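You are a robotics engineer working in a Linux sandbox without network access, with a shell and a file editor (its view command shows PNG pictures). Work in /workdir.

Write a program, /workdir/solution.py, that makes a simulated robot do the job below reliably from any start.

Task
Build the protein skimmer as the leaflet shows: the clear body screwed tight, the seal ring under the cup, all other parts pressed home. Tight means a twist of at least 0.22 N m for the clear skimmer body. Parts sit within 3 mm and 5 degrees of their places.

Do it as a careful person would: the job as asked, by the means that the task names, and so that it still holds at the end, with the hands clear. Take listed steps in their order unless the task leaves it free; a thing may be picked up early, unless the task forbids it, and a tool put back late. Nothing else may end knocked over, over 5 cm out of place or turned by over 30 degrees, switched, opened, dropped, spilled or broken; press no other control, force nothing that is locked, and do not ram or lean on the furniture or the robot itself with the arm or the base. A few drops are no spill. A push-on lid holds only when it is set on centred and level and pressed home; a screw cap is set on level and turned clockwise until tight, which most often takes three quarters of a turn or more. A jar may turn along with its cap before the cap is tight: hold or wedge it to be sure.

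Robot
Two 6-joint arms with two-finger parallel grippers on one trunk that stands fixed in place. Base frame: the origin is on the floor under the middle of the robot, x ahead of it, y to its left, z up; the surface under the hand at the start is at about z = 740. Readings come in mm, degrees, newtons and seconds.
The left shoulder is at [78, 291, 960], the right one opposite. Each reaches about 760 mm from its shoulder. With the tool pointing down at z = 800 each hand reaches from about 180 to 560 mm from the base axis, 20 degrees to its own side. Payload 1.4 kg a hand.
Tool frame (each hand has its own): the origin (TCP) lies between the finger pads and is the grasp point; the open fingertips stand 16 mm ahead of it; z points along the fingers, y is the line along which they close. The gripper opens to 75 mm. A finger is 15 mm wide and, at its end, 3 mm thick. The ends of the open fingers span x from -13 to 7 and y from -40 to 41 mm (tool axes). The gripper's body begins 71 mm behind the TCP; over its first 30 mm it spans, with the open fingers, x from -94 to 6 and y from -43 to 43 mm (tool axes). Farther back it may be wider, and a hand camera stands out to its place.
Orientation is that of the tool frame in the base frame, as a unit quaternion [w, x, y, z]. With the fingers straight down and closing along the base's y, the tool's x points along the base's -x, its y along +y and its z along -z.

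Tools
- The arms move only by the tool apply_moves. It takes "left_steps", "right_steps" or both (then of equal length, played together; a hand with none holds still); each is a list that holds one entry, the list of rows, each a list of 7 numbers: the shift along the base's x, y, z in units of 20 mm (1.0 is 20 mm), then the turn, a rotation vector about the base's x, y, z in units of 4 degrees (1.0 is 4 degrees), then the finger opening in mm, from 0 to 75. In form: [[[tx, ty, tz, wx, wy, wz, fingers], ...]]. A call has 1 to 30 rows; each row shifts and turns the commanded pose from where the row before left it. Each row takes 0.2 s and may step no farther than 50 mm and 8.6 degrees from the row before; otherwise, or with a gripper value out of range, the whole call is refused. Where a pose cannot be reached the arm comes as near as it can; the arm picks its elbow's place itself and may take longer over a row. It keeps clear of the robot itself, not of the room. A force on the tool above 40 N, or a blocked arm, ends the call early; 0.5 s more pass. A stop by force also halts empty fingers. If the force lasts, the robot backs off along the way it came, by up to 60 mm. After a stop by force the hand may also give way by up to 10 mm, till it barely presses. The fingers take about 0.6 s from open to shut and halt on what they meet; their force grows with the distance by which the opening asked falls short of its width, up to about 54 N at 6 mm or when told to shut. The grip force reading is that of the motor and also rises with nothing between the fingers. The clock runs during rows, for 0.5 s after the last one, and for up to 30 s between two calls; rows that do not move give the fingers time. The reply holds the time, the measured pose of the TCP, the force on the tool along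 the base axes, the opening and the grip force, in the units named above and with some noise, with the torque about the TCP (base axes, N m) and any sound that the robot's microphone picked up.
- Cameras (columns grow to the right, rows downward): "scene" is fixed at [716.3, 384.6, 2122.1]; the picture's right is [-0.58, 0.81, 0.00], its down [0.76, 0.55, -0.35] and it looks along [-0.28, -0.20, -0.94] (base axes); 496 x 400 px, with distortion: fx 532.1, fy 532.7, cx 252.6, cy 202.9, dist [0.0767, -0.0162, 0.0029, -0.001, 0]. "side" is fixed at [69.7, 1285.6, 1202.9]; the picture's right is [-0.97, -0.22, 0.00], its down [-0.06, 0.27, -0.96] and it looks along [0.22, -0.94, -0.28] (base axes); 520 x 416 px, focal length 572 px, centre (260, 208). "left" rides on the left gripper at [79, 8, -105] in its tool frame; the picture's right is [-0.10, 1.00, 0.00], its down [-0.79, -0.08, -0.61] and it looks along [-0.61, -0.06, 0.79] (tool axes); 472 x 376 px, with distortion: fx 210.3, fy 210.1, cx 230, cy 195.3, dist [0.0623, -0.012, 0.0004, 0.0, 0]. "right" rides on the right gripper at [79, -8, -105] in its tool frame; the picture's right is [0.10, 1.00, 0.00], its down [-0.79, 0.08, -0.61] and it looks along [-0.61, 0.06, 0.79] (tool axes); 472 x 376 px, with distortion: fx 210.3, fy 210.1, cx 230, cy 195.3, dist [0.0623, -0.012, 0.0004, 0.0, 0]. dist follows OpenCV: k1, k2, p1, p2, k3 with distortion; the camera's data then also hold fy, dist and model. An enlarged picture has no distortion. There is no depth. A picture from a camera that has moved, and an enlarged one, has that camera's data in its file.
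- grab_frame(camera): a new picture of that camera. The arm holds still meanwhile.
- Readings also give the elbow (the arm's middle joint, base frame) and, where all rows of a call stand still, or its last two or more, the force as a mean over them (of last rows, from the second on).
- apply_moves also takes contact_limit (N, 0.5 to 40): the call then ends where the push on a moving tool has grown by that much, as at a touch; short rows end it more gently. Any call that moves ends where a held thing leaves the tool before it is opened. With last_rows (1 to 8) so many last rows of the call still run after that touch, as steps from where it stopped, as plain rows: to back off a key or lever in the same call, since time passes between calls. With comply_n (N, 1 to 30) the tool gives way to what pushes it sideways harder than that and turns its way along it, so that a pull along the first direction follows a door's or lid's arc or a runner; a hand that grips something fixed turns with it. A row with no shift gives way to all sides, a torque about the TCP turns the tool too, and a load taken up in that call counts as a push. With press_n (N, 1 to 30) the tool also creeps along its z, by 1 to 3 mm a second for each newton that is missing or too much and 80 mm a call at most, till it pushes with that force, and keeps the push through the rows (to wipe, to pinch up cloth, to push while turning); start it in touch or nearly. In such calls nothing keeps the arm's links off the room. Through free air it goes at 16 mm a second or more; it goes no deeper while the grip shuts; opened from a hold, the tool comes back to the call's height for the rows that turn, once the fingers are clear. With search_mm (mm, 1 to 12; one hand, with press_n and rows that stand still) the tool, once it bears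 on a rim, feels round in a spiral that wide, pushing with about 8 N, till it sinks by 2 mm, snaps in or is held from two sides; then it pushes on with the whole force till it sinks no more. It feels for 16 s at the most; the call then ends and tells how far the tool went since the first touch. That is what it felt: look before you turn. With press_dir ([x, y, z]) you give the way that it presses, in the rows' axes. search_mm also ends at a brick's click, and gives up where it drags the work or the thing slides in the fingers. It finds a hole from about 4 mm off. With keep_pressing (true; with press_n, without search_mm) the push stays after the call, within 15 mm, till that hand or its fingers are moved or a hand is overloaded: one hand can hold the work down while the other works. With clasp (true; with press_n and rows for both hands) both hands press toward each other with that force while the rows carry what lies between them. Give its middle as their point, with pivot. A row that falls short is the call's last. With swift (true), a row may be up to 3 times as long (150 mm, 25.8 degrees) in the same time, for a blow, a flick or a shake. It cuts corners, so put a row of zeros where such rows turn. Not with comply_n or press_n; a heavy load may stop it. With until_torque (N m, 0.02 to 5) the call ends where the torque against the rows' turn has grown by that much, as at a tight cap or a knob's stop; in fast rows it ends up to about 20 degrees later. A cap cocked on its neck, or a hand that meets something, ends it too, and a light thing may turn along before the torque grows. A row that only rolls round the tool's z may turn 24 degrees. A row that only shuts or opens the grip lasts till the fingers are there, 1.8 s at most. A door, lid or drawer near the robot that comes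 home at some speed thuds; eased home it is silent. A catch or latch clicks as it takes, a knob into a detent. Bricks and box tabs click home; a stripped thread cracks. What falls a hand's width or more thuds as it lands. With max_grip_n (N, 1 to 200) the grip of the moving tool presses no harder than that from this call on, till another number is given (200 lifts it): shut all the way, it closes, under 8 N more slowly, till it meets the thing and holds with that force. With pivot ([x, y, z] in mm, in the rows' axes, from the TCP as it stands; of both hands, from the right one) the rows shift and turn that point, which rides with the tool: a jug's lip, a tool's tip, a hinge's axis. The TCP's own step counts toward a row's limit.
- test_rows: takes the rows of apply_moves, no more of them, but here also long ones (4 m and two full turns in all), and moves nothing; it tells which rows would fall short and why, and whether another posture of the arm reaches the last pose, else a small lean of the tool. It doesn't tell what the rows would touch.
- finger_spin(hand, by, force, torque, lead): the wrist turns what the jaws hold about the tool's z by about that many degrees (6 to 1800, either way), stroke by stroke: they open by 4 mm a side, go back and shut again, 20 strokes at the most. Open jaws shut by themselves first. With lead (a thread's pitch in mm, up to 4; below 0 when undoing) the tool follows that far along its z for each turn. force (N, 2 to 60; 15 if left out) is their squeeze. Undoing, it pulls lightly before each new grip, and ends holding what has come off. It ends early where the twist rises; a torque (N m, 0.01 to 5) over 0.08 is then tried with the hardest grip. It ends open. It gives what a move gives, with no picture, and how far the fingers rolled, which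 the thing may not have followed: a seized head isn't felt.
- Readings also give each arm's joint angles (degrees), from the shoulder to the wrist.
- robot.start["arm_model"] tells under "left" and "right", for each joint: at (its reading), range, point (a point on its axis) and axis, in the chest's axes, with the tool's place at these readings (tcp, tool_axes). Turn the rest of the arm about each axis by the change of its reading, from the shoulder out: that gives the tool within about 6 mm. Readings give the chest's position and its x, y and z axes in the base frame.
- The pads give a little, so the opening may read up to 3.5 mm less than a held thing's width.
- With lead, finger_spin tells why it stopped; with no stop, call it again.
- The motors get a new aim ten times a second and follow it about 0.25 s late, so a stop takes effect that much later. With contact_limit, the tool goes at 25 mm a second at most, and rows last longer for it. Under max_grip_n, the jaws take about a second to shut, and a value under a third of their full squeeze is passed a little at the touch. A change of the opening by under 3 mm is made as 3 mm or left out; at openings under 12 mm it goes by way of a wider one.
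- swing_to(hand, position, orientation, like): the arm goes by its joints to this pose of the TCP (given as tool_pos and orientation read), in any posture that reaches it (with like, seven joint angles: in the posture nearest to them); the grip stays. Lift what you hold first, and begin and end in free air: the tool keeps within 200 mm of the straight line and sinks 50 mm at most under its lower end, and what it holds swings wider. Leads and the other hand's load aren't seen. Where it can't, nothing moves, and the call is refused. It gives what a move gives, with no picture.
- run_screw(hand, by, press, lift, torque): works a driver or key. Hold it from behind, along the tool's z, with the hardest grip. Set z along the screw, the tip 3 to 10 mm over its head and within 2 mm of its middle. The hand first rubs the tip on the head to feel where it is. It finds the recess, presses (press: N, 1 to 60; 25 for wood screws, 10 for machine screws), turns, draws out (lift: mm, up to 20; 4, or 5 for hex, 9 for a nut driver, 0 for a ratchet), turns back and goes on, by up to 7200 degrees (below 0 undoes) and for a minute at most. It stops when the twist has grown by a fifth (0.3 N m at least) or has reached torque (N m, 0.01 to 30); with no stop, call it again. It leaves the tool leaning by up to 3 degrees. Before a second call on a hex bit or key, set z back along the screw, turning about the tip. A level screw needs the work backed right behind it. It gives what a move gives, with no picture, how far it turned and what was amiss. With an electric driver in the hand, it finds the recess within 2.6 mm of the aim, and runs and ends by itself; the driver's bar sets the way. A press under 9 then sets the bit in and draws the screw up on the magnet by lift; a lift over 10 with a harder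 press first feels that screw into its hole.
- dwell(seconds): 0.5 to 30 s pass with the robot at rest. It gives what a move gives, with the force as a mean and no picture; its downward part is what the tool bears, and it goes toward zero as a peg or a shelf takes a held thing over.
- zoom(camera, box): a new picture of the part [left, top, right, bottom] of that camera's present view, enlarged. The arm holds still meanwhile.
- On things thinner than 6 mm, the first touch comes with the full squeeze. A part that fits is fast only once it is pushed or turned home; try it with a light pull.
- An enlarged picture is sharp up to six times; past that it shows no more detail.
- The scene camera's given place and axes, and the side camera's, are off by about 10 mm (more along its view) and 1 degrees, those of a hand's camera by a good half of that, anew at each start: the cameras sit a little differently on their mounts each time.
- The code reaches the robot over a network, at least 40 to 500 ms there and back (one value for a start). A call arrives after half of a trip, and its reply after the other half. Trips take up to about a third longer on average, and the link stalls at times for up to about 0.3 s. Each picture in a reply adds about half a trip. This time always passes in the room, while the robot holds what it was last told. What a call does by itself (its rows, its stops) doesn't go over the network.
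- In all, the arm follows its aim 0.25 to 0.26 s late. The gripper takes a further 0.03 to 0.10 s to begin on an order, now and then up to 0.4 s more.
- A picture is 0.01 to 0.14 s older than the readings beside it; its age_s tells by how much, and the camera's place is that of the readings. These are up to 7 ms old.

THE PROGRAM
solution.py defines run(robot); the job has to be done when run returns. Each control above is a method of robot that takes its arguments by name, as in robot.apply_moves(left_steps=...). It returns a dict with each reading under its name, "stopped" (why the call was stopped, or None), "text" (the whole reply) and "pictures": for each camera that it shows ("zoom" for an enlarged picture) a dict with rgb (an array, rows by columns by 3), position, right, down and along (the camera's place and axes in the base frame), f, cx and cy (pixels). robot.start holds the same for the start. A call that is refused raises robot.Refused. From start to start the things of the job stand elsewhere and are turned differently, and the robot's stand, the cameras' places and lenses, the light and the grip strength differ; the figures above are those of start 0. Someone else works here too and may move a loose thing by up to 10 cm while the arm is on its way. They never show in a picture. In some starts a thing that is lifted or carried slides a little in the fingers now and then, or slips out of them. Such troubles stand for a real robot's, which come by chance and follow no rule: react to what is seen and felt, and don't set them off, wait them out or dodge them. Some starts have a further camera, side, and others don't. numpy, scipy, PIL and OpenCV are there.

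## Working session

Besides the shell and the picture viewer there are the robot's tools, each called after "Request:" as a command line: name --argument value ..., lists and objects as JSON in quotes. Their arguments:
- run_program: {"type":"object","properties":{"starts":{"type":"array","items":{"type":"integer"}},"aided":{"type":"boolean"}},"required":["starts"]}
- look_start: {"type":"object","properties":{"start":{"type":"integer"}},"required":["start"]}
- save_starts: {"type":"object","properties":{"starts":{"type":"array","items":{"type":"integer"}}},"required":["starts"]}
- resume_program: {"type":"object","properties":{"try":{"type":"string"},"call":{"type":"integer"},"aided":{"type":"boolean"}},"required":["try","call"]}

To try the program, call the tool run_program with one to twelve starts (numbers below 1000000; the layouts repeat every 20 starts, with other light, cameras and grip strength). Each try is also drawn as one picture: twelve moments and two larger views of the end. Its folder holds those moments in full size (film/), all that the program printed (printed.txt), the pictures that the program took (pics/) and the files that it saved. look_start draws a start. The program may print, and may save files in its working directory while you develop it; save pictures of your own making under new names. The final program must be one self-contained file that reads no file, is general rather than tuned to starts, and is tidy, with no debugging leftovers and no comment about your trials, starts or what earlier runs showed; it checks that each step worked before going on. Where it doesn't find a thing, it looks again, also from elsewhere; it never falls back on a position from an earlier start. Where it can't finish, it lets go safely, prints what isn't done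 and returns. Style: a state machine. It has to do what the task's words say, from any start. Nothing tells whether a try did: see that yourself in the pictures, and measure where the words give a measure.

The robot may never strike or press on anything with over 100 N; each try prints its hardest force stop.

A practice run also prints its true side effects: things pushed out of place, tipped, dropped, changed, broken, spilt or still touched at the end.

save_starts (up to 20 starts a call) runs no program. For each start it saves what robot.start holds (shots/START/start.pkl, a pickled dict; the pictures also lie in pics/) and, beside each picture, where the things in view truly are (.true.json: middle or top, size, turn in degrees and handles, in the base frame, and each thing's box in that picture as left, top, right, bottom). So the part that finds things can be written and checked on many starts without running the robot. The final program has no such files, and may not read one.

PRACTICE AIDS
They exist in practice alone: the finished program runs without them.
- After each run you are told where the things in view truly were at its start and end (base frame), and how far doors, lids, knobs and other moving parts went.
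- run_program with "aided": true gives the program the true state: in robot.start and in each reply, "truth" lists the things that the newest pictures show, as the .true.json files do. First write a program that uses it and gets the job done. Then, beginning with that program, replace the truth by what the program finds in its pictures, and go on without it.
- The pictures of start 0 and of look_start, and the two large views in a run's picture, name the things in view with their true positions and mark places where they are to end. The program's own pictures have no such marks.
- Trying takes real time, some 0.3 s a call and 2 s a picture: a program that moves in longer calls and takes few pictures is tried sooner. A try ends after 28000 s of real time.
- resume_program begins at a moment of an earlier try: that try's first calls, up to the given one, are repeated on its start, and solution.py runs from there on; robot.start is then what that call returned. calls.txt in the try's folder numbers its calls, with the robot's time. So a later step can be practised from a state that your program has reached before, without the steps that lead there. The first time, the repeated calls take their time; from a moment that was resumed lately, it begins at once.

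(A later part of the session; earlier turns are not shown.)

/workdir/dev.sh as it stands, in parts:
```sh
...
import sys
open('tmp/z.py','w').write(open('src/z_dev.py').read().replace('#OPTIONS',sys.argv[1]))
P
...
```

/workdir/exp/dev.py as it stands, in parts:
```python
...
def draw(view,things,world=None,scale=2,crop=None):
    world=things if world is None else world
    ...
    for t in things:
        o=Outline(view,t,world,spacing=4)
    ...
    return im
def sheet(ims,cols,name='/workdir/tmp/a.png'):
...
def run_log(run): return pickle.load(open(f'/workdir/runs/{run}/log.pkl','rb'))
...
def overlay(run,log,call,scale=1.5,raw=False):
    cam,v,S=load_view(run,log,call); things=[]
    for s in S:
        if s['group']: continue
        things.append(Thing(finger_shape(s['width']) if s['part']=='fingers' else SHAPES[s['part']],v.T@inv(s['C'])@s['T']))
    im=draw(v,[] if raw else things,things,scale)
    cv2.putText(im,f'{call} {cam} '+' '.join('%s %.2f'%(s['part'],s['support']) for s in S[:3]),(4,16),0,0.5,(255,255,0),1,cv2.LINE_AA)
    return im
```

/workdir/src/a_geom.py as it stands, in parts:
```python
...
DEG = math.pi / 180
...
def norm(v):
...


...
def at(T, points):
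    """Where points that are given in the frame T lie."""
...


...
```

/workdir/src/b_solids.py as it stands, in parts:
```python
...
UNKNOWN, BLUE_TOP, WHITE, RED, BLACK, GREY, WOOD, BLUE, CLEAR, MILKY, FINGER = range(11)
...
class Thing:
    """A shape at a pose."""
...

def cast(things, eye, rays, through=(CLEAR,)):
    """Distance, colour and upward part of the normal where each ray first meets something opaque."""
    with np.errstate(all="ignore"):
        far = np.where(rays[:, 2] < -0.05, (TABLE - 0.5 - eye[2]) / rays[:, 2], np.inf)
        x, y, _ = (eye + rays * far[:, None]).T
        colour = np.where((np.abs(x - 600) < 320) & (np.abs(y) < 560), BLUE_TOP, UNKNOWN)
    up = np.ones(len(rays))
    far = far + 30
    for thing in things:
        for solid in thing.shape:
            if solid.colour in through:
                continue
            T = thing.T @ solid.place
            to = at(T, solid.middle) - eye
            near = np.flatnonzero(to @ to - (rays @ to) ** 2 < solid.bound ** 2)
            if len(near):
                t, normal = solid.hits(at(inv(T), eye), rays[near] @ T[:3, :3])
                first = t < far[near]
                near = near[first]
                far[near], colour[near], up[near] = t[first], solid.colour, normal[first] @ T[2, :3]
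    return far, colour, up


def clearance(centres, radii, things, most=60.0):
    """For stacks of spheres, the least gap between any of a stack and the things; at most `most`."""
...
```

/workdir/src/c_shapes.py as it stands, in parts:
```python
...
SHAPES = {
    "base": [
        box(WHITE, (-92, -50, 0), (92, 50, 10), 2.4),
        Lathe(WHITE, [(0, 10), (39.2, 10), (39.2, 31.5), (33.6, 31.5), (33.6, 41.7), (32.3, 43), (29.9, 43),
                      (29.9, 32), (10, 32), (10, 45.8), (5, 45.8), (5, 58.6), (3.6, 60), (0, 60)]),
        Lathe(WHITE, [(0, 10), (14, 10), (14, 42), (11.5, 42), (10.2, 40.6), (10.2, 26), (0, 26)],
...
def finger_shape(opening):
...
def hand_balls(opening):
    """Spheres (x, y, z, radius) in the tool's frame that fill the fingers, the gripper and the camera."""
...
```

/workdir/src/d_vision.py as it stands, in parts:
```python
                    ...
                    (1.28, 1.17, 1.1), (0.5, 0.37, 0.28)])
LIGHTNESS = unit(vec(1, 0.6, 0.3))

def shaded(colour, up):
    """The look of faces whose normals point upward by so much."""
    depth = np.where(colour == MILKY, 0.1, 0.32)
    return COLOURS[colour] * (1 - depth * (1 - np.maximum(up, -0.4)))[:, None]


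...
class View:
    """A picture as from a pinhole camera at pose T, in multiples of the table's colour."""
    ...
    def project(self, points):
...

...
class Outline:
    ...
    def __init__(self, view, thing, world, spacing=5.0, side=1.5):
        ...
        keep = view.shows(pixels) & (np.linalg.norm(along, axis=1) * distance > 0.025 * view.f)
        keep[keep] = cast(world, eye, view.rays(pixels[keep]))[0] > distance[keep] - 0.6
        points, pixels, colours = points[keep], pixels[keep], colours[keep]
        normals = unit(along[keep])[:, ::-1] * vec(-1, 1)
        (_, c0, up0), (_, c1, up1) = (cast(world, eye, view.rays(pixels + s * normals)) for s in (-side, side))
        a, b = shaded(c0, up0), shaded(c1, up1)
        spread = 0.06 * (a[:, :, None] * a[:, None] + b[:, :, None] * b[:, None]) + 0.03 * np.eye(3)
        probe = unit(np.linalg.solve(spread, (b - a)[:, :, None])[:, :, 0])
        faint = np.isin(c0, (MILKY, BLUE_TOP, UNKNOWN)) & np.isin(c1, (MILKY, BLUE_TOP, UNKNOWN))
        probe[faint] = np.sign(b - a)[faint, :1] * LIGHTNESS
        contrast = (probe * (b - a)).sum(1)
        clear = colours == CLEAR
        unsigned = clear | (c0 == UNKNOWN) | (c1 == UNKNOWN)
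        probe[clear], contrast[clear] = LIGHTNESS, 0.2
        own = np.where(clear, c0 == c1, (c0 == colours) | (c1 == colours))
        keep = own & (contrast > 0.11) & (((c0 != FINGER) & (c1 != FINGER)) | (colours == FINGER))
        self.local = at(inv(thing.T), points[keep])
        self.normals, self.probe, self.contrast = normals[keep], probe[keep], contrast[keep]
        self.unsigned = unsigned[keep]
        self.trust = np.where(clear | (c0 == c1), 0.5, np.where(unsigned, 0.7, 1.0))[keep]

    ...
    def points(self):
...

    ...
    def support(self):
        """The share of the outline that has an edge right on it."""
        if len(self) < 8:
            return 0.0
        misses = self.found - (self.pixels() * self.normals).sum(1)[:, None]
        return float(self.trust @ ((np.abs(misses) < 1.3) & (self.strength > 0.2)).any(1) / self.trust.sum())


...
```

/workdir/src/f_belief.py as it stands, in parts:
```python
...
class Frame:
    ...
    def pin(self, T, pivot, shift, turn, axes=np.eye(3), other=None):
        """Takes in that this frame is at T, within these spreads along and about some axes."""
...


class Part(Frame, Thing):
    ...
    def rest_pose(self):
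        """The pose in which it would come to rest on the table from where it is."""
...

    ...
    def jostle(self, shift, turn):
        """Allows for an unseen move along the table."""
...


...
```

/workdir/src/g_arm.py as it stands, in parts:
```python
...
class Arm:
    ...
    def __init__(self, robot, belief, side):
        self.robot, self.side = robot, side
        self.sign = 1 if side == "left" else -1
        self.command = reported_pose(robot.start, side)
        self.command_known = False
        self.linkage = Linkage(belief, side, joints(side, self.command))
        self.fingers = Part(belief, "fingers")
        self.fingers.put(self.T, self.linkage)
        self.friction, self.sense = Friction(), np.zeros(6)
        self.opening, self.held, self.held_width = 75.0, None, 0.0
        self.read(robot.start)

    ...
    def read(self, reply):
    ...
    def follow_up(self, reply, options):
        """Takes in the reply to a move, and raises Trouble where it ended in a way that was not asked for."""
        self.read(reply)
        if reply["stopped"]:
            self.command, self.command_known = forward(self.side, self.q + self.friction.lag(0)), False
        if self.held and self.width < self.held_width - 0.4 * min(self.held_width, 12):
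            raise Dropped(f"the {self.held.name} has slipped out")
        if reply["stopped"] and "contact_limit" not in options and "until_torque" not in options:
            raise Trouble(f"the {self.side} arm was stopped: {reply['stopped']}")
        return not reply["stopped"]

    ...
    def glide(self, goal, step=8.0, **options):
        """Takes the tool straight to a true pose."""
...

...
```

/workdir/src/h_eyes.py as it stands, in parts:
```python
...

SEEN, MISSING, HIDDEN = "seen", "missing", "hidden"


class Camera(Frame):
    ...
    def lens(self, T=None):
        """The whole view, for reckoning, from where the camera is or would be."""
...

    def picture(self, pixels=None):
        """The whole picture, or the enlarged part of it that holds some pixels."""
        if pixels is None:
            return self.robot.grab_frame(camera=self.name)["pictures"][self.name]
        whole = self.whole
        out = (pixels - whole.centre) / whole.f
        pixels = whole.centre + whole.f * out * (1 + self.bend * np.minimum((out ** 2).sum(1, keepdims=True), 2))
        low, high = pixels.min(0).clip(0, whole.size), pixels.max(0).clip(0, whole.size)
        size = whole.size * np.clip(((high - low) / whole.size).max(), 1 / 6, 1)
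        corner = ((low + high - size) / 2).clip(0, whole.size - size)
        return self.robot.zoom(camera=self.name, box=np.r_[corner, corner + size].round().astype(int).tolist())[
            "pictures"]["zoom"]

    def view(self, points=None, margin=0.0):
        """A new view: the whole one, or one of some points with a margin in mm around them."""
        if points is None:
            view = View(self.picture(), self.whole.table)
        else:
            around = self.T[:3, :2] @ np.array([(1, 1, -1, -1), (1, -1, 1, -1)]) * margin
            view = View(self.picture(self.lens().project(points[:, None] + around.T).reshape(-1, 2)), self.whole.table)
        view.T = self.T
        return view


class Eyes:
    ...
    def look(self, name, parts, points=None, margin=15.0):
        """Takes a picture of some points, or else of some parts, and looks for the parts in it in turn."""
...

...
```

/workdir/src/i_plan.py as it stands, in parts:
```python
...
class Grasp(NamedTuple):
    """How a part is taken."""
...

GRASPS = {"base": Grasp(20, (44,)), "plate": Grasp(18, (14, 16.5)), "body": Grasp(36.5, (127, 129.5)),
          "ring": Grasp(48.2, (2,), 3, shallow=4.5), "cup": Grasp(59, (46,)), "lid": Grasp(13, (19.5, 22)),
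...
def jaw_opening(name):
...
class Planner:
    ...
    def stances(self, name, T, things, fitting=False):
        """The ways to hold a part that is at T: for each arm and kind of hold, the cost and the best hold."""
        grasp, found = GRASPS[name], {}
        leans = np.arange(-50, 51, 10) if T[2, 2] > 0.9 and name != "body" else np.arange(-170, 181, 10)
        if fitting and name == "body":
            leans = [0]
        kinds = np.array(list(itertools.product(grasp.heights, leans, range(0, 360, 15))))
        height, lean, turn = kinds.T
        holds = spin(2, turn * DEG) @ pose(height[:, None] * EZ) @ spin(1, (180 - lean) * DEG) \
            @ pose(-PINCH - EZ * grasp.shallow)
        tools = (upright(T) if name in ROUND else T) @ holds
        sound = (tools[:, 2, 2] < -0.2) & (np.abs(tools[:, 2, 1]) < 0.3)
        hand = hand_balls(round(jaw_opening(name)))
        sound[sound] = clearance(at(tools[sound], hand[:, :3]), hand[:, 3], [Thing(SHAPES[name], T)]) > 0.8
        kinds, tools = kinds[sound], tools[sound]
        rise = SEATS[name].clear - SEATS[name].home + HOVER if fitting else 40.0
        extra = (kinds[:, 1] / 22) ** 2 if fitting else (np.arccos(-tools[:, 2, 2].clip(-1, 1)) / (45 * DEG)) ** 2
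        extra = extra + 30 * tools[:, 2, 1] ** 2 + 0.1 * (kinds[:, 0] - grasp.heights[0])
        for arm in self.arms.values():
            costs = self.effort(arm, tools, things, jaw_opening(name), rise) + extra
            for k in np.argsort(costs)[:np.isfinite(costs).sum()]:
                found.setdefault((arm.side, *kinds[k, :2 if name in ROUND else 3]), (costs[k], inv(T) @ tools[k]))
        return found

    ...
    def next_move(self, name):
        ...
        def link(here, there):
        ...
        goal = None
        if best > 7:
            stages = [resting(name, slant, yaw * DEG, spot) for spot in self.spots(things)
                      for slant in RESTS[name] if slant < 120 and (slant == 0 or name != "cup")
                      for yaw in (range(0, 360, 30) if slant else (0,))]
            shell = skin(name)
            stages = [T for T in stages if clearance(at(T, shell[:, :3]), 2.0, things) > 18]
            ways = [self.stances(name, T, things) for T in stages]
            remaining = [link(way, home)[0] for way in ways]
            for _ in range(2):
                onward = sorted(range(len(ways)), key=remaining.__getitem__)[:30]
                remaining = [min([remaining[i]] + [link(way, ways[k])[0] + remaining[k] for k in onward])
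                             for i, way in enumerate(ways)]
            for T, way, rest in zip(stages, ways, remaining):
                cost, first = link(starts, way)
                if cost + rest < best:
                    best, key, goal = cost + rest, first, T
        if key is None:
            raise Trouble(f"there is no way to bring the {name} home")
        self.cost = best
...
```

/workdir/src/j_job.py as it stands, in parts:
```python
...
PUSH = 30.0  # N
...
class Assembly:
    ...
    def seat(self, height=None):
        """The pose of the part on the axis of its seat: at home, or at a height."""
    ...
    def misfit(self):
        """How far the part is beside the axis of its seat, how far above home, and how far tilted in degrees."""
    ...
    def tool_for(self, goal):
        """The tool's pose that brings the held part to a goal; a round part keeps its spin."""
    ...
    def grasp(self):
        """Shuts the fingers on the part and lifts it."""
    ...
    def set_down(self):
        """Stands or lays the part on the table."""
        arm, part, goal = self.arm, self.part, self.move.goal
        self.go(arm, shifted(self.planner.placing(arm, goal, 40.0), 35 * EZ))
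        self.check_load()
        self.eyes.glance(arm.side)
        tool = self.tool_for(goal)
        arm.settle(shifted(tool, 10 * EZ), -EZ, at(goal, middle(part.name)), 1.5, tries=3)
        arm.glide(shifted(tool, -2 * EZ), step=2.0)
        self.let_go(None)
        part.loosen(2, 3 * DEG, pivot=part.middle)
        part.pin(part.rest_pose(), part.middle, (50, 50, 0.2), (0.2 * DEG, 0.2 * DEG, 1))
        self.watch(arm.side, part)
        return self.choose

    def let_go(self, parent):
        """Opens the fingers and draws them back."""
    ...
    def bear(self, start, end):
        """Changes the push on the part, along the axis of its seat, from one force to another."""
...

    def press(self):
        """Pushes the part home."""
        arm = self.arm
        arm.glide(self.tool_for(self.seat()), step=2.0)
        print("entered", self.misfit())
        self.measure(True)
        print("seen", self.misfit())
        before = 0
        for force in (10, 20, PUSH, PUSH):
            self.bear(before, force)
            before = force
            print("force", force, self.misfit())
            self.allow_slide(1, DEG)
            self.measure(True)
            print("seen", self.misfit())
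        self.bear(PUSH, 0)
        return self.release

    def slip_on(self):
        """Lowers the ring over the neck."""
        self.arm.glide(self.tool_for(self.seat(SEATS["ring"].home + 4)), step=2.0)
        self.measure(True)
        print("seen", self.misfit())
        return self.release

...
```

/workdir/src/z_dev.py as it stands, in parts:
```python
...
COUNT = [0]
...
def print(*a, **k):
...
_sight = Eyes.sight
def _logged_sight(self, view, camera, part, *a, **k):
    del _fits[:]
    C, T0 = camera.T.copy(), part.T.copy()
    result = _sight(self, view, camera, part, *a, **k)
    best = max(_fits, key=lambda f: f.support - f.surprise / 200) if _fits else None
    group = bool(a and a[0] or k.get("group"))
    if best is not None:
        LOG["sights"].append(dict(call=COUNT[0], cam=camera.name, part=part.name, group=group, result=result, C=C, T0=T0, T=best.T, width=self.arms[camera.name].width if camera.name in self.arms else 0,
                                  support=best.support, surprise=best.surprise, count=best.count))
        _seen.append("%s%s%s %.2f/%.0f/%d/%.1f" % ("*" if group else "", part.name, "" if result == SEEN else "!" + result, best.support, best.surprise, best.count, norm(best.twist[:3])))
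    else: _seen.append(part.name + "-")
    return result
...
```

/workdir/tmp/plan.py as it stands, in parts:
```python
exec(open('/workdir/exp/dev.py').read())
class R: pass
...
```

View /workdir/tmp/a.png

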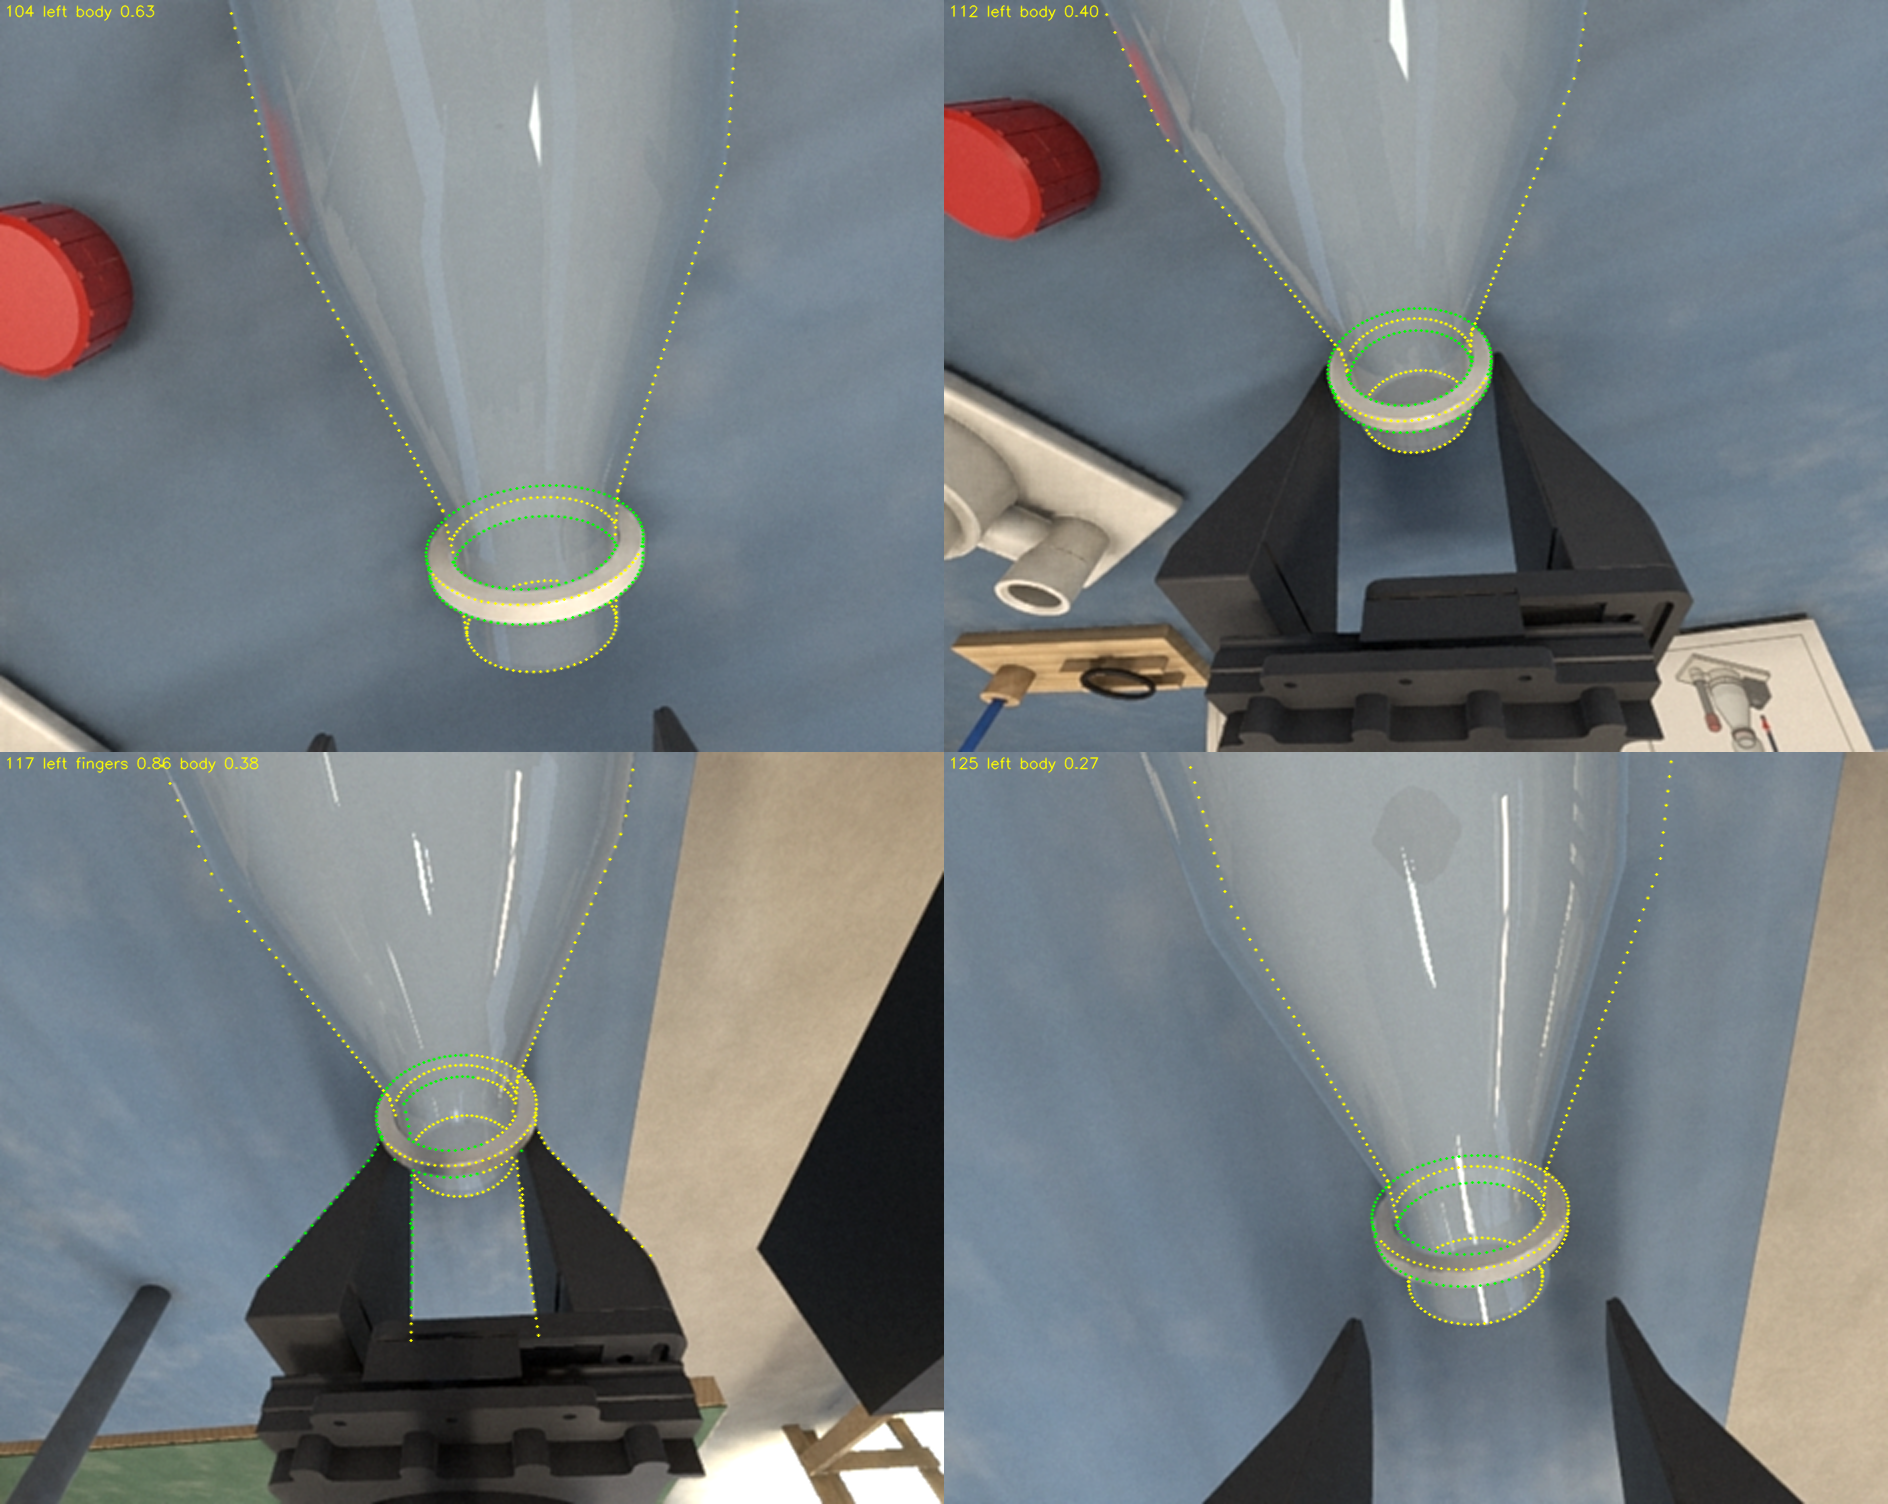

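```bash
cd /workdir && for s in 14 0; do echo "--- $s"; grep -A40 "== reach body" runs/012_start$s/trace.txt | cut -c1-170; grep "heard\|force\|seen\|entered" runs/012_start$s/trace.txt | cut -c1-150; done
```

```text
--- 14
[106] == reach body left wall 168 cpu 42
[107]    ~ apply r 12 t137 [ 149.5 -520.1 1019.4] F [ 0.9  4.2 -2.6] M [ 0.01  0.06 -0.02] w 75.00 0.10  
[108]    ~ apply l 12 t140 [558.2 260.3 846.9] F [ 3.4 -1.5  0.3] M [-0.04  0.03  0.05] w 53.90 0.20  
[109]    o glance left body 0.56/1/215/2.5; pipe 1.00/0/30/0.3; base-; holder-; tube-; plate-; lid-; cup-; ring-; knob-; muffler-
[110]    o look left body 0.47/1/466/0.8
[111]    ~ apply l 1 t142 [558.6 261.2 805.7] F [-3.6  2.5  1.1] M [-0.07  0.04  0.  ] w 53.90 0.20  
[112]    o look left body 0.47/2/397/1.4
[113]    ~ apply l 4 t143 [562.9 275.6 788.9] F [-0.6  0.1  0.9] M [ 0.02  0.   -0.03] w 53.90 0.00  
[114]    ~ apply l 4 t145 [561.2 275.7 783.8] F [-1.5  1.   1.4] M [ 0.08 -0.06 -0.03] w 53.90 0.00  
[115]    o look left body!missing 0.35/2/369/1.5
[115] reach: the body is not where it was
[85] entered (0.97, 11.31, 0.20)
[87] seen (0.87, 11.60, 0.25)
[88] force 10 (1.42, 1.15, 0.70)
[90] seen (0.53, 1.10, 0.57)
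[91]    ~ apply l 3 t120 [377.5 -69.8 807.4] F [-2.4  3.5 15.9] M [-0.08 -0.13 -0.06] w 15.80 56.20  {'heard': 'snap'}
[91] force 20 (1.06, -2.07, 0.34)
[93] seen (0.48, -0.54, 0.14)
[94] force 30.00 (3.26, -3.39, 0.73)
[96] seen (0.15, -0.21, 0.07)
[97] force 30.00 (0.24, -0.39, 0.14)
[99] seen (2.65, -3.00, 0.89)
--- 0
[118] == reach body left wall 197 cpu 46
[119]    ~ apply r 15 t150 [ 150.8 -517.3 1018. ] F [-0.2  3.1 -2.6] M [-0.07  0.03 -0.05] w 75.10 0.00  
[120]    ~ apply l 9 t152 [360.4 339.6 844.2] F [ 2.  -1.9 -1.7] M [0.   0.02 0.06] w 53.10 0.10  
[121]    o glance left pipe 0.80/0/62/1.0; body 0.42/0/196/0.2; base 0.78/0/28/0.3; holder-; tube-; plate-; lid 0.90/0/47/0.1; cup 0.73/0/34/0.4; ring-; knob 0.86/0/29/0.
[122]    o look left body 0.45/0/585/0.2
[123]    ~ apply l 1 t153 [362.2 338.5 804.9] F [0.8 0.5 2.7] M [-0.04  0.08 -0.04] w 53.10 0.10  
[124]    o look left body 0.48/2/597/1.9
[125]    ~ apply l 4 t155 [369.2 335.2 787.2] F [-2.9  1.2  1.9] M [ 0.01  0.06 -0.09] w 53.10 0.00  
[126]    ~ apply l 4 t156 [370.9 333.7 787.9] F [-2.8  0.3  1.2] M [ 0.03  0.06 -0.07] w 53.10 0.10  
[127]    o look left body 0.38/0/620/0.8
[128]    ~ apply l 4 t158 [389.8 331.4 770.1] F [-2.   0.5  2. ] M [ 0.04  0.03 -0.03] w 53.10 0.10  
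[129]    o look left body 0.37/0/591/0.6
[130]    ~ apply l 4 t159 [389.6 330.8 769.7] F [-1.5  0.6  1.3] M [0.02 0.06 0.  ] w 53.10 0.00  
[131]    ~ apply l 4 t161 [390.4 330.6 768. ] F [-1.3  0.5  1.3] M [0.01 0.05 0.  ] w 53.10 0.00  
[132]    o look left body 0.37/1/578/0.6
[132] == grasp body left wall 210 cpu 46
[133]    ~ apply l 2 t162 [391.2 330.3 768.2] F [-2.2  0.1  1.5] M [ 0.   -0.04 -0.03] w 46.70 54.00  
[133] grasp: the fingers have missed the body
[97] entered (0.50, 1.48, 0.19)
[99] seen (0.33, 1.25, 0.20)
[100] force 10 (0.74, -0.03, 0.25)
[102] seen (0.61, 1.09, 0.16)
[103]    ~ apply l 3 t133 [312.4  10.9 807.6] F [ 0.3 -1.  21.2] M [-0.2  -0.14 -0.02] w 16.20 54.30  {'heard': 'snap'}
[103] force 20 (0.97, -1.06, 0.16)
[105] seen (0.17, -0.09, 0.09)
[106] force 30.00 (2.60, -2.80, 0.42)
[108] seen (2.58, -3.20, 0.68)
[109] force 30.00 (2.29, -2.31, 0.66)
[111] seen (2.23, -2.40, 0.67)
```

```bash
cd /workdir && cat > tmp/sub.py <<'E'
def sub(f,a,b,n=1):
    f='/workdir/src/'+f if '/' not in f else f
    s=open(f).read(); assert s.count(a)>=1,(f,a); open(f,'w').write(s.replace(a,b) if n==0 else s.replace(a,b,n))
def between(f,a,b,new):
    f='/workdir/src/'+f
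    s=open(f).read(); i=s.index(a); j=s.index(b,i+1) if b else len(s); open(f,'w').write(s[:i]+new+s[j:])
E
python3 - <<'E'
exec(open('/workdir/tmp/sub.py').read())
sub('b_solids.py','def cast(things, eye, rays, through=(CLEAR,)):','def cast(things, eye, rays, through=()):')
sub('b_solids.py','first meets something opaque."""','first meets something."""')
sub('d_vision.py','''np.isin(c0, (MILKY, BLUE_TOP, UNKNOWN)) & np.isin(c1, (MILKY, BLUE_TOP, UNKNOWN))''','''np.isin(c0, FAINT) & np.isin(c1, FAINT)''')
sub('d_vision.py','LIGHTNESS = unit','FAINT = (UNKNOWN, BLUE_TOP, CLEAR, MILKY)\nLIGHTNESS = unit')
sub('d_vision.py','np.where(colour == MILKY, 0.1, 0.32)','np.where(np.isin(colour, FAINT), 0.1, 0.32)')
sub('d_vision.py','own = np.where(clear, c0 == c1, (c0 == colours) | (c1 == colours))','own = ((c0 == colours) | (c1 == colours)) & (faint | ~clear)')
sub('d_vision.py','''        self.trust = np.where(clear | (c0 == c1), 0.5, np.where(unsigned, 0.7, 1.0))[keep]''',
'''        self.trust = np.select([clear, c0 == c1, unsigned], [0.3, 0.4, 0.7], 1.0)[keep]''')
sub('d_vision.py','''        return float(self.trust @ ((np.abs(misses) < 1.3) & (self.strength > 0.2)).any(1) / self.trust.sum())''',
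'''        slack = max(1.3, 0.4 * self.view.f / norm(self.points().mean(0) - self.view.origin))
        return float(np.average(((np.abs(misses) < slack) & (self.strength > 0.2)).any(1), weights=self.trust ** 2))''')
sub('h_eyes.py','''    def picture(self, pixels=None):''','''    def picture(self, pixels=None, least=1 / 6):''')
sub('h_eyes.py','.max(), 1 / 6, 1)','.max(), least, 1)')
sub('h_eyes.py','''            view = View(self.picture(self.lens().project(points[:, None] + around.T).reshape(-1, 2)), self.whole.table)''',
'''            pixels = self.lens().project(points[:, None] + around.T).reshape(-1, 2)
            least = max(1 / 6, FINEST * self.whole.f / norm(points.mean(0) - self.T[:3, 3]))
            view = View(self.picture(pixels, least), self.whole.table)''')
sub('h_eyes.py','"hidden"\n','"hidden"\nFINEST = 0.2  # mm to a pixel; the shapes are not known any better\n')
# grasps: the shut fingers must clear the rest of the part too
sub('i_plan.py','''        hand = hand_balls(round(jaw_opening(name)))
        sound[sound] = clearance(at(tools[sound], hand[:, :3]), hand[:, 3], [Thing(SHAPES[name], T)]) > 0.8
''','''        hand = hand_balls(round(grasp.width + 5))
        sound[sound] = clearance(at(tools[sound], hand[:, :3]), hand[:, 3], [Thing(SHAPES[name], T)]) > 1.7
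''')
sub('i_plan.py','(tools[:, 2, 2] < -0.2)','(tools[:, 2, 2] < 0.2)')
sub('i_plan.py','Grasp(36.5, (127, 129.5))','Grasp(36.5, (127.5, 129.5, 131))')
sub('i_plan.py','''            remaining = [link(way, home)[0] for way in ways]
''','''            rolls = [3.0 * (T[2, 2] < 0.9) for T in stages]
            remaining = [roll + link(way, home)[0] for way, roll in zip(ways, rolls)]
''')
sub('i_plan.py','[link(way, ways[k])[0] + remaining[k] for k in onward])','[rolls[i] + link(way, ways[k])[0] + remaining[k] for k in onward])')
sub('g_arm.py','''        self.read(reply)
        if reply["stopped"]:''','''        self.read(reply)
        self.heard += reply.get("heard", "")
        if reply["stopped"]:''')
sub('g_arm.py','''        self.read(robot.start)''','''        self.heard = ""
        self.read(robot.start)''')
between('j_job.py','    def press(self):','    def slip_on','''    def press(self):
        """Pushes the part home."""
        arm = self.arm
        arm.heard = ""
        arm.glide(self.tool_for(self.seat()), step=2.0)
        print("entered", self.misfit())
        force = 0
        for more in (10, 17, 24, PUSH, PUSH):
            if "snap" in arm.heard:
                break
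            self.bear(force, more)
            force = more
            print("force", force, self.misfit())
        self.bear(force, 0)
        return self.release

''')
sub('j_job.py','''        part.pin(part.rest_pose(), part.middle, (50, 50, 0.2), (0.2 * DEG, 0.2 * DEG, 1))
''','''        part.pin(part.rest_pose(), part.middle, (50, 50, 0.2), (0.2 * DEG, 0.2 * DEG, 1))
        if part.slant > 45:
            part.jostle(8, 6 * DEG)
            self.eyes.look("scene", [part])
''')
sub('z_dev.py','''    result = _sight(self''','''    world = [(p.name, p.T.copy(), 0) for p in self.parts.values() if p.known and p is not part] + [("fingers", m.fingers.T.copy(), m.width) for m in self.arms.values() if m.fingers is not part]
    result = _sight(self''')
sub('z_dev.py','dict(call=COUNT[0],','dict(call=COUNT[0], world=world,')
s=open('/workdir/exp/dev.py').read()
s=s.replace("""    im=draw(v,[] if raw else things,things,scale)
""","""    names=[s['part'] for s in S]
    im=draw(v,[] if raw else things,things+([t for t in sight_world(S[0]) if t.name not in names or t.name=='fingers'] if S else []),scale)
""")
s+='''
def sight_world(s):
    out=[]
    for n,T,w in s.get('world',[]):
        t=Thing(finger_shape(w) if n=='fingers' else SHAPES[n],T); t.name=n; out.append(t)
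    return out
'''
open('/workdir/exp/dev.py','w').write(s)
E
export OMP_NUM_THREADS=1; ./dev.sh ''; (timeout 500 python3 tmp/plan.py 6 0 17 > tmp/o1 &  timeout 500 python3 tmp/plan.py 14 2 19 > tmp/o2; wait); cat tmp/o1 tmp/o2
```

```text
6 28s edge 212 cost 19 17s plate:[4]L0 body:[10]L80>L0 ring:[8]R20 cup:[4]R10 lid:[5]R20 pipe:[4]L10 knob:[4]L0 tube:[4]R10 muffler:[9]R50>L0
0 29s edge 144 cost 22 17s plate:[4]L0 body:[15]L60>L0 ring:[6]R0 cup:[3]R10 lid:[5]R20 pipe:[4]L10 knob:[4]L10 tube:[3]R0 muffler:[15]R90>R50>L10
17 52s edge 204 cost 70 L0->(315,-40,180) 38s plate:[4]L0 body:FAIL ring:[8]R20 cup:[3]R10 lid:[5]R10 pipe:[4]L10 knob:[4]R10 tube:[4]R0 muffler:[15]R90>R50>R10
14 26s edge 216 cost 15 16s plate:[4]L0 body:[10]L60>R0 ring:[6]R0 cup:[3]R10 lid:[4]R10 pipe:[4]L10 knob:[4]R0 tube:[3]R0 muffler:[10]R50
2 47s edge 184 cost 67 37s plate:[4]L0 body:FAIL ring:[6]R0 cup:[3]R10 lid:[6]R20 pipe:[3]L10 knob:[3]L0 tube:[5]R20 muffler:[8]R50>R10
19 49s edge 300 cost 79 L10->(375,-40,90) 33s plate:[4]L0 body:FAIL ring:[10]R30 cup:[3]R10 lid:[5]L20 pipe:[4]L10 knob:[7]L40 tube:[5]R20 muffler:[15]R90>R50>R0
```

Request:
run_program --starts '[6,14,0]' --aided true

```text
start 6: the program ran to its end; ended at 185 s after 104 calls; force stops 0; side effects: sk body is still touched; picture: runs/013_start6/film.png
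truly, at the start (base frame, mm): skimmer base middle [345.0, 33.0, 773.0], turned 20.0 degrees; black seal ring middle [536.0, -41.0, 761.0], turned -106.0 degrees; red bubble plate middle [493.0, 236.0, 750.0], turned -112.0 degrees; clear skimmer body middle [328.0, 257.0, 773.0], turned -17.0 degrees; collection cup middle [483.0, -254.0, 771.0], turned 136.0 degrees; red cup lid middle [275.0, -295.0, 753.0], turned 154.0 degrees; grey drain pipe middle [498.0, 501.0, 797.0], turned -115.0 degrees; red level knob middle [285.0, 170.0, 754.0], turned 5.0 degrees; blue air tube middle [514.0, -119.0, 800.0], turned -106.0 degrees; white air muffler middle [280.0, -136.0, 753.0], turned -93.0 degrees; skimmer parts holder middle [528.0, -69.0, 754.0], turned -106.0 degrees; leaflet middle [721.0, 171.0, 873.0], turned -94.0 degrees
truly, at the end (base frame, mm): skimmer base middle [345.0, 33.0, 773.0], turned 20.0 degrees; black seal ring middle [536.0, -41.0, 761.0], turned -106.0 degrees; red bubble plate middle [345.0, 33.0, 798.0], turned -152.0 degrees; clear skimmer body middle [351.0, 396.0, 834.0], turned -123.0 degrees; collection cup middle [483.0, -254.0, 771.0], turned 136.0 degrees; red cup lid middle [275.0, -295.0, 753.0], turned 154.0 degrees; grey drain pipe middle [498.0, 501.0, 797.0], turned -115.0 degrees; red level knob middle [285.0, 170.0, 754.0], turned 5.0 degrees; blue air tube middle [514.0, -119.0, 800.0], turned -106.0 degrees; white air muffler middle [280.0, -136.0, 753.0], turned -93.0 degrees; leaflet middle [721.0, 171.0, 873.0], turned -94.0 degrees
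[104] set_down: the body is not in the fingers
wall 203 cpu 55 calls 104

start 14: the program ran to its end; ended at 167 s after 125 calls; force stops 0; side effects: sk body is still touched; picture: runs/013_start14/film.png
truly, at the start (base frame, mm): skimmer base middle [379.0, -73.0, 773.0], turned 118.0 degrees; black seal ring middle [490.0, -277.0, 761.0], turned -95.0 degrees; red bubble plate middle [442.0, 105.0, 750.0], turned 33.0 degrees; clear skimmer body middle [590.0, 346.0, 773.0], turned -113.0 degrees; collection cup middle [357.0, -410.0, 771.0], turned 176.0 degrees; red cup lid middle [589.0, -237.0, 753.0], turned -87.0 degrees; grey drain pipe middle [405.0, 335.0, 797.0], turned -87.0 degrees; red level knob middle [543.0, -30.0, 754.0], turned -100.0 degrees; blue air tube middle [482.0, -359.0, 800.0], turned -95.0 degrees; white air muffler middle [440.0, -473.0, 753.0], turned -160.0 degrees; skimmer parts holder middle [487.0, -307.0, 754.0], turned -95.0 degrees
truly, at the end (base frame, mm): skimmer base middle [379.0, -73.0, 773.0], turned 118.0 degrees; black seal ring middle [490.0, -277.0, 761.0], turned -95.0 degrees; red bubble plate middle [379.0, -73.0, 798.0], turned 102.0 degrees; clear skimmer body middle [371.0, -270.0, 847.0], turned 120.0 degrees; collection cup middle [357.0, -410.0, 771.0], turned 176.0 degrees; red cup lid middle [589.0, -237.0, 753.0], turned -87.0 degrees; grey drain pipe middle [405.0, 335.0, 797.0], turned -87.0 degrees; red level knob middle [543.0, -30.0, 754.0], turned -100.0 degrees; blue air tube middle [482.0, -359.0, 800.0], turned -95.0 degrees; white air muffler middle [440.0, -473.0, 753.0], turned -160.0 degrees; skimmer parts holder middle [487.0, -307.0, 754.0], turned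 -95.0 degrees
[125] set_down: the body is not in the fingers
wall 200 cpu 40 calls 125

start 0: the program ran to its end; ended at 147 s after 115 calls; force stops 0; side effects: none; picture: runs/013_start0/film.png
truly, at the start (base frame, mm): skimmer base middle [318.0, 15.0, 773.0], turned 107.0 degrees; black seal ring middle [300.0, -207.0, 761.0], turned -100.0 degrees; red bubble plate middle [460.0, 475.0, 750.0], turned 32.0 degrees; clear skimmer body middle [448.0, 303.0, 773.0], turned 153.0 degrees; collection cup middle [495.0, -257.0, 771.0], turned 131.0 degrees; red cup lid middle [540.0, -17.0, 753.0], turned 115.0 degrees; grey drain pipe middle [319.0, 405.0, 797.0], turned -96.0 degrees; red level knob middle [460.0, 125.0, 754.0], turned -117.0 degrees; blue air tube middle [285.0, -287.0, 800.0], turned -100.0 degrees; white air muffler middle [449.0, -391.0, 753.0], turned 36.0 degrees; skimmer parts holder middle [295.0, -236.0, 754.0], turned -100.0 degrees
truly, at the end (base frame, mm): skimmer base middle [318.0, 15.0, 773.0], turned 107.0 degrees; black seal ring middle [300.0, -207.0, 761.0], turned -100.0 degrees; red bubble plate middle [318.0, 15.0, 798.0], turned -36.0 degrees; clear skimmer body middle [448.0, 303.0, 773.0], turned 153.0 degrees; collection cup middle [495.0, -257.0, 771.0], turned 131.0 degrees; red cup lid middle [540.0, -17.0, 753.0], turned 115.0 degrees; grey drain pipe middle [319.0, 405.0, 797.0], turned -96.0 degrees; red level knob middle [460.0, 125.0, 754.0], turned -117.0 degrees; blue air tube middle [285.0, -287.0, 800.0], turned -100.0 degrees; white air muffler middle [449.0, -391.0, 753.0], turned 36.0 degrees; skimmer parts holder middle [295.0, -236.0, 754.0], turned -100.0 degrees
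[115] reach: the body is not where it was
wall 172 cpu 42 calls 115
```

```bash
cd /workdir && for s in 6 14 0; do echo "--- $s"; tail -n 14 runs/013_start$s/trace.txt | cut -c1-150; done; cat > tmp/ov.py <<'E'
exec(open('/workdir/exp/dev.py').read())
ims=[]; sc=float(os.environ.get('SC',1.5))
for a in sys.argv[1:]:
    if 'start' in a: run=a; log=run_log(run); continue
    ims.append(overlay(run,log,int(a.rstrip('r')),sc,a.endswith('r')))
sheet(ims,int(os.environ.get('COLS',2 if len(ims)<=4 else 3)))
E
export OMP_NUM_THREADS=1; SC=1.3 python3 tmp/ov.py 013_start6 101 104 013_start14 122 125 013_start0 113 115
```

```text
--- 6
[94]    ~ apply l 4 t168 [396.1 239.2 798.7] F [ 0.5 -0.8  0.4] M [-0.03  0.04  0.02] w 53.90 0.10  
[95]    ~ apply l 4 t170 [396.1 237.8 798.8] F [-1.3 -1.1  0.8] M [ 0.   -0.01 -0.01] w 53.90 0.00  
[96]    o look left body 0.68/2/210/1.6
[97]    ~ apply l 4 t172 [386.6 241.1 773.5] F [-0.1 -0.2  2.1] M [-0.05  0.04  0.04] w 53.90 0.10  
[98]    o look left body 0.64/0/197/0.6
[98] == grasp body left wall 190 cpu 55
[99]    ~ apply l 2 t174 [385.9 242.2 772. ] F [-0.7 -1.3  1.3] M [-0.05 -0.08  0.06] w 37.10 54.60  
[100]    ~ apply l 8 t177 [389.5 242.5 808.4] F [ 4.  -0.8 -2.6] M [ 0.   -0.06  0.03] w 37.10 54.20  
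[101]    o look left fingers 0.94/0/78/0.3; body 0.67/0/125/0.3
[101] == set_down body left wall 194 cpu 55
[102]    ~ apply l 26 t184 [359.4 392.2 884. ] F [ 2.  -0.6 -0.5] M [0.03 0.1  0.  ] w 37.10 53.80  
[103]    o look left fingers 0.90/0/79/0.1; body!missing 0.35/1/125/0.7
[104]    o look left fingers 0.90/0/79/0.1; body!missing 0.34/0/124/2.2
[104] set_down: the body is not in the fingers
--- 14
[115]    ~ apply l 4 t152 [565.7 291.2 760.9] F [-3.3  0.9  0.1] M [0.01 0.03 0.01] w 53.00 0.00  
[116]    ~ apply l 4 t153 [566.8 291.2 761.3] F [-5.5  1.4  2.5] M [ 0.06 -0.02  0.06] w 53.00 0.00  
[117]    ~ apply l 4 t155 [567.2 290.5 761. ] F [-3.1  0.2  0.6] M [ 0.05 -0.02  0.  ] w 53.00 0.00  
[118]    o look left body 0.96/1/142/0.4
[118] == grasp body left wall 188 cpu 40
[119]    ~ apply l 2 t156 [567.5 290.9 760.9] F [-1.4  0.3  1.3] M [ 0.06 -0.03  0.07] w 37.00 55.80  
[120]    ~ apply l 8 t158 [564.1 290.8 793.7] F [ 0.1 -0.8 -2.9] M [ 0.03  0.   -0.01] w 37.00 56.20  
[121]    o look left fingers 0.74/0/94/0.3; body 0.99/0/76/0.3
[121] == set_down body left wall 192 cpu 40
[122]    ~ apply l 30 t165 [ 369.8 -256.   997.1] F [-0.2  1.1  0.2] M [0.08 0.04 0.03] w 37.00 56.00  
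[123]    ~ apply l 3 t167 [ 374.2 -265.7  912.3] F [ 0.2 -3.3  0.4] M [0.11 0.03 0.01] w 37.00 56.10  
[124]    o look left fingers 0.91/0/93/0.2; body!missing 0.28/0/65/0.1
[125]    o look left fingers 0.91/0/93/0.2; body!missing 0.28/0/65/0.2
[125] set_down: the body is not in the fingers
--- 0
[104] == choose plate left wall 158 cpu 37
[104] == reach body left wall 162 cpu 41
[105]    ~ apply r 15 t138 [ 148.5 -518.4 1017.1] F [-0.5  2.1 -2.2] M [-0.03  0.01 -0.08] w 75.10 0.10  
[106]    ~ apply l 9 t141 [359.9 339.1 843.2] F [ 4.3 -0.7 -2.1] M [0.03 0.   0.07] w 53.10 0.10  
[107]    o glance left pipe 0.87/0/61/0.8; body 0.66/0/96/0.4; base 0.88/0/28/0.1; holder-; tube-; plate-; lid 0.94/0/47/0.2; cup 0.76/0/34/0.3; ring-
[108]    o look left body 0.75/2/260/0.7
[109]    ~ apply l 1 t142 [359.8 337.8 803.7] F [-0.2  0.8  3.2] M [ 0.02  0.11 -0.02] w 53.10 0.00  
[110]    o look left body 0.59/3/258/1.8
[111]    ~ apply l 4 t144 [369. 334. 787.] F [-1.8  0.3  3. ] M [-0.04  0.09 -0.06] w 53.10 0.00  
[112]    ~ apply l 4 t145 [368.3 334.6 788. ] F [-4.4  0.   2.4] M [-0.02  0.03  0.01] w 53.10 0.10  
[113]    o look left body 0.53/2/235/1.1
[114]    ~ apply l 4 t147 [386.9 333.  770.2] F [-1.7 -0.4  2.8] M [-0.01  0.09 -0.02] w 53.10 0.00  
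[115]    o look left body!missing 0.33/1/213/0.8
[115] reach: the body is not where it wasTraceback (most recent call last):
  File "/workdir/tmp/ov.py", line 5, in <module>
    ims.append(overlay(run,log,int(a.rstrip('r')),sc,a.endswith('r')))
               ~~~~~~~^^^^^^^^^^^^^^^^^^^^^^^^^^^^^^^^^^^^^^^^^^^^^^^
  File "<string>", line 96, in overlay
  File "<string>", line 91, in load_view
  File "<string>", line 81, in load_picture
IndexError: list index out of range
```

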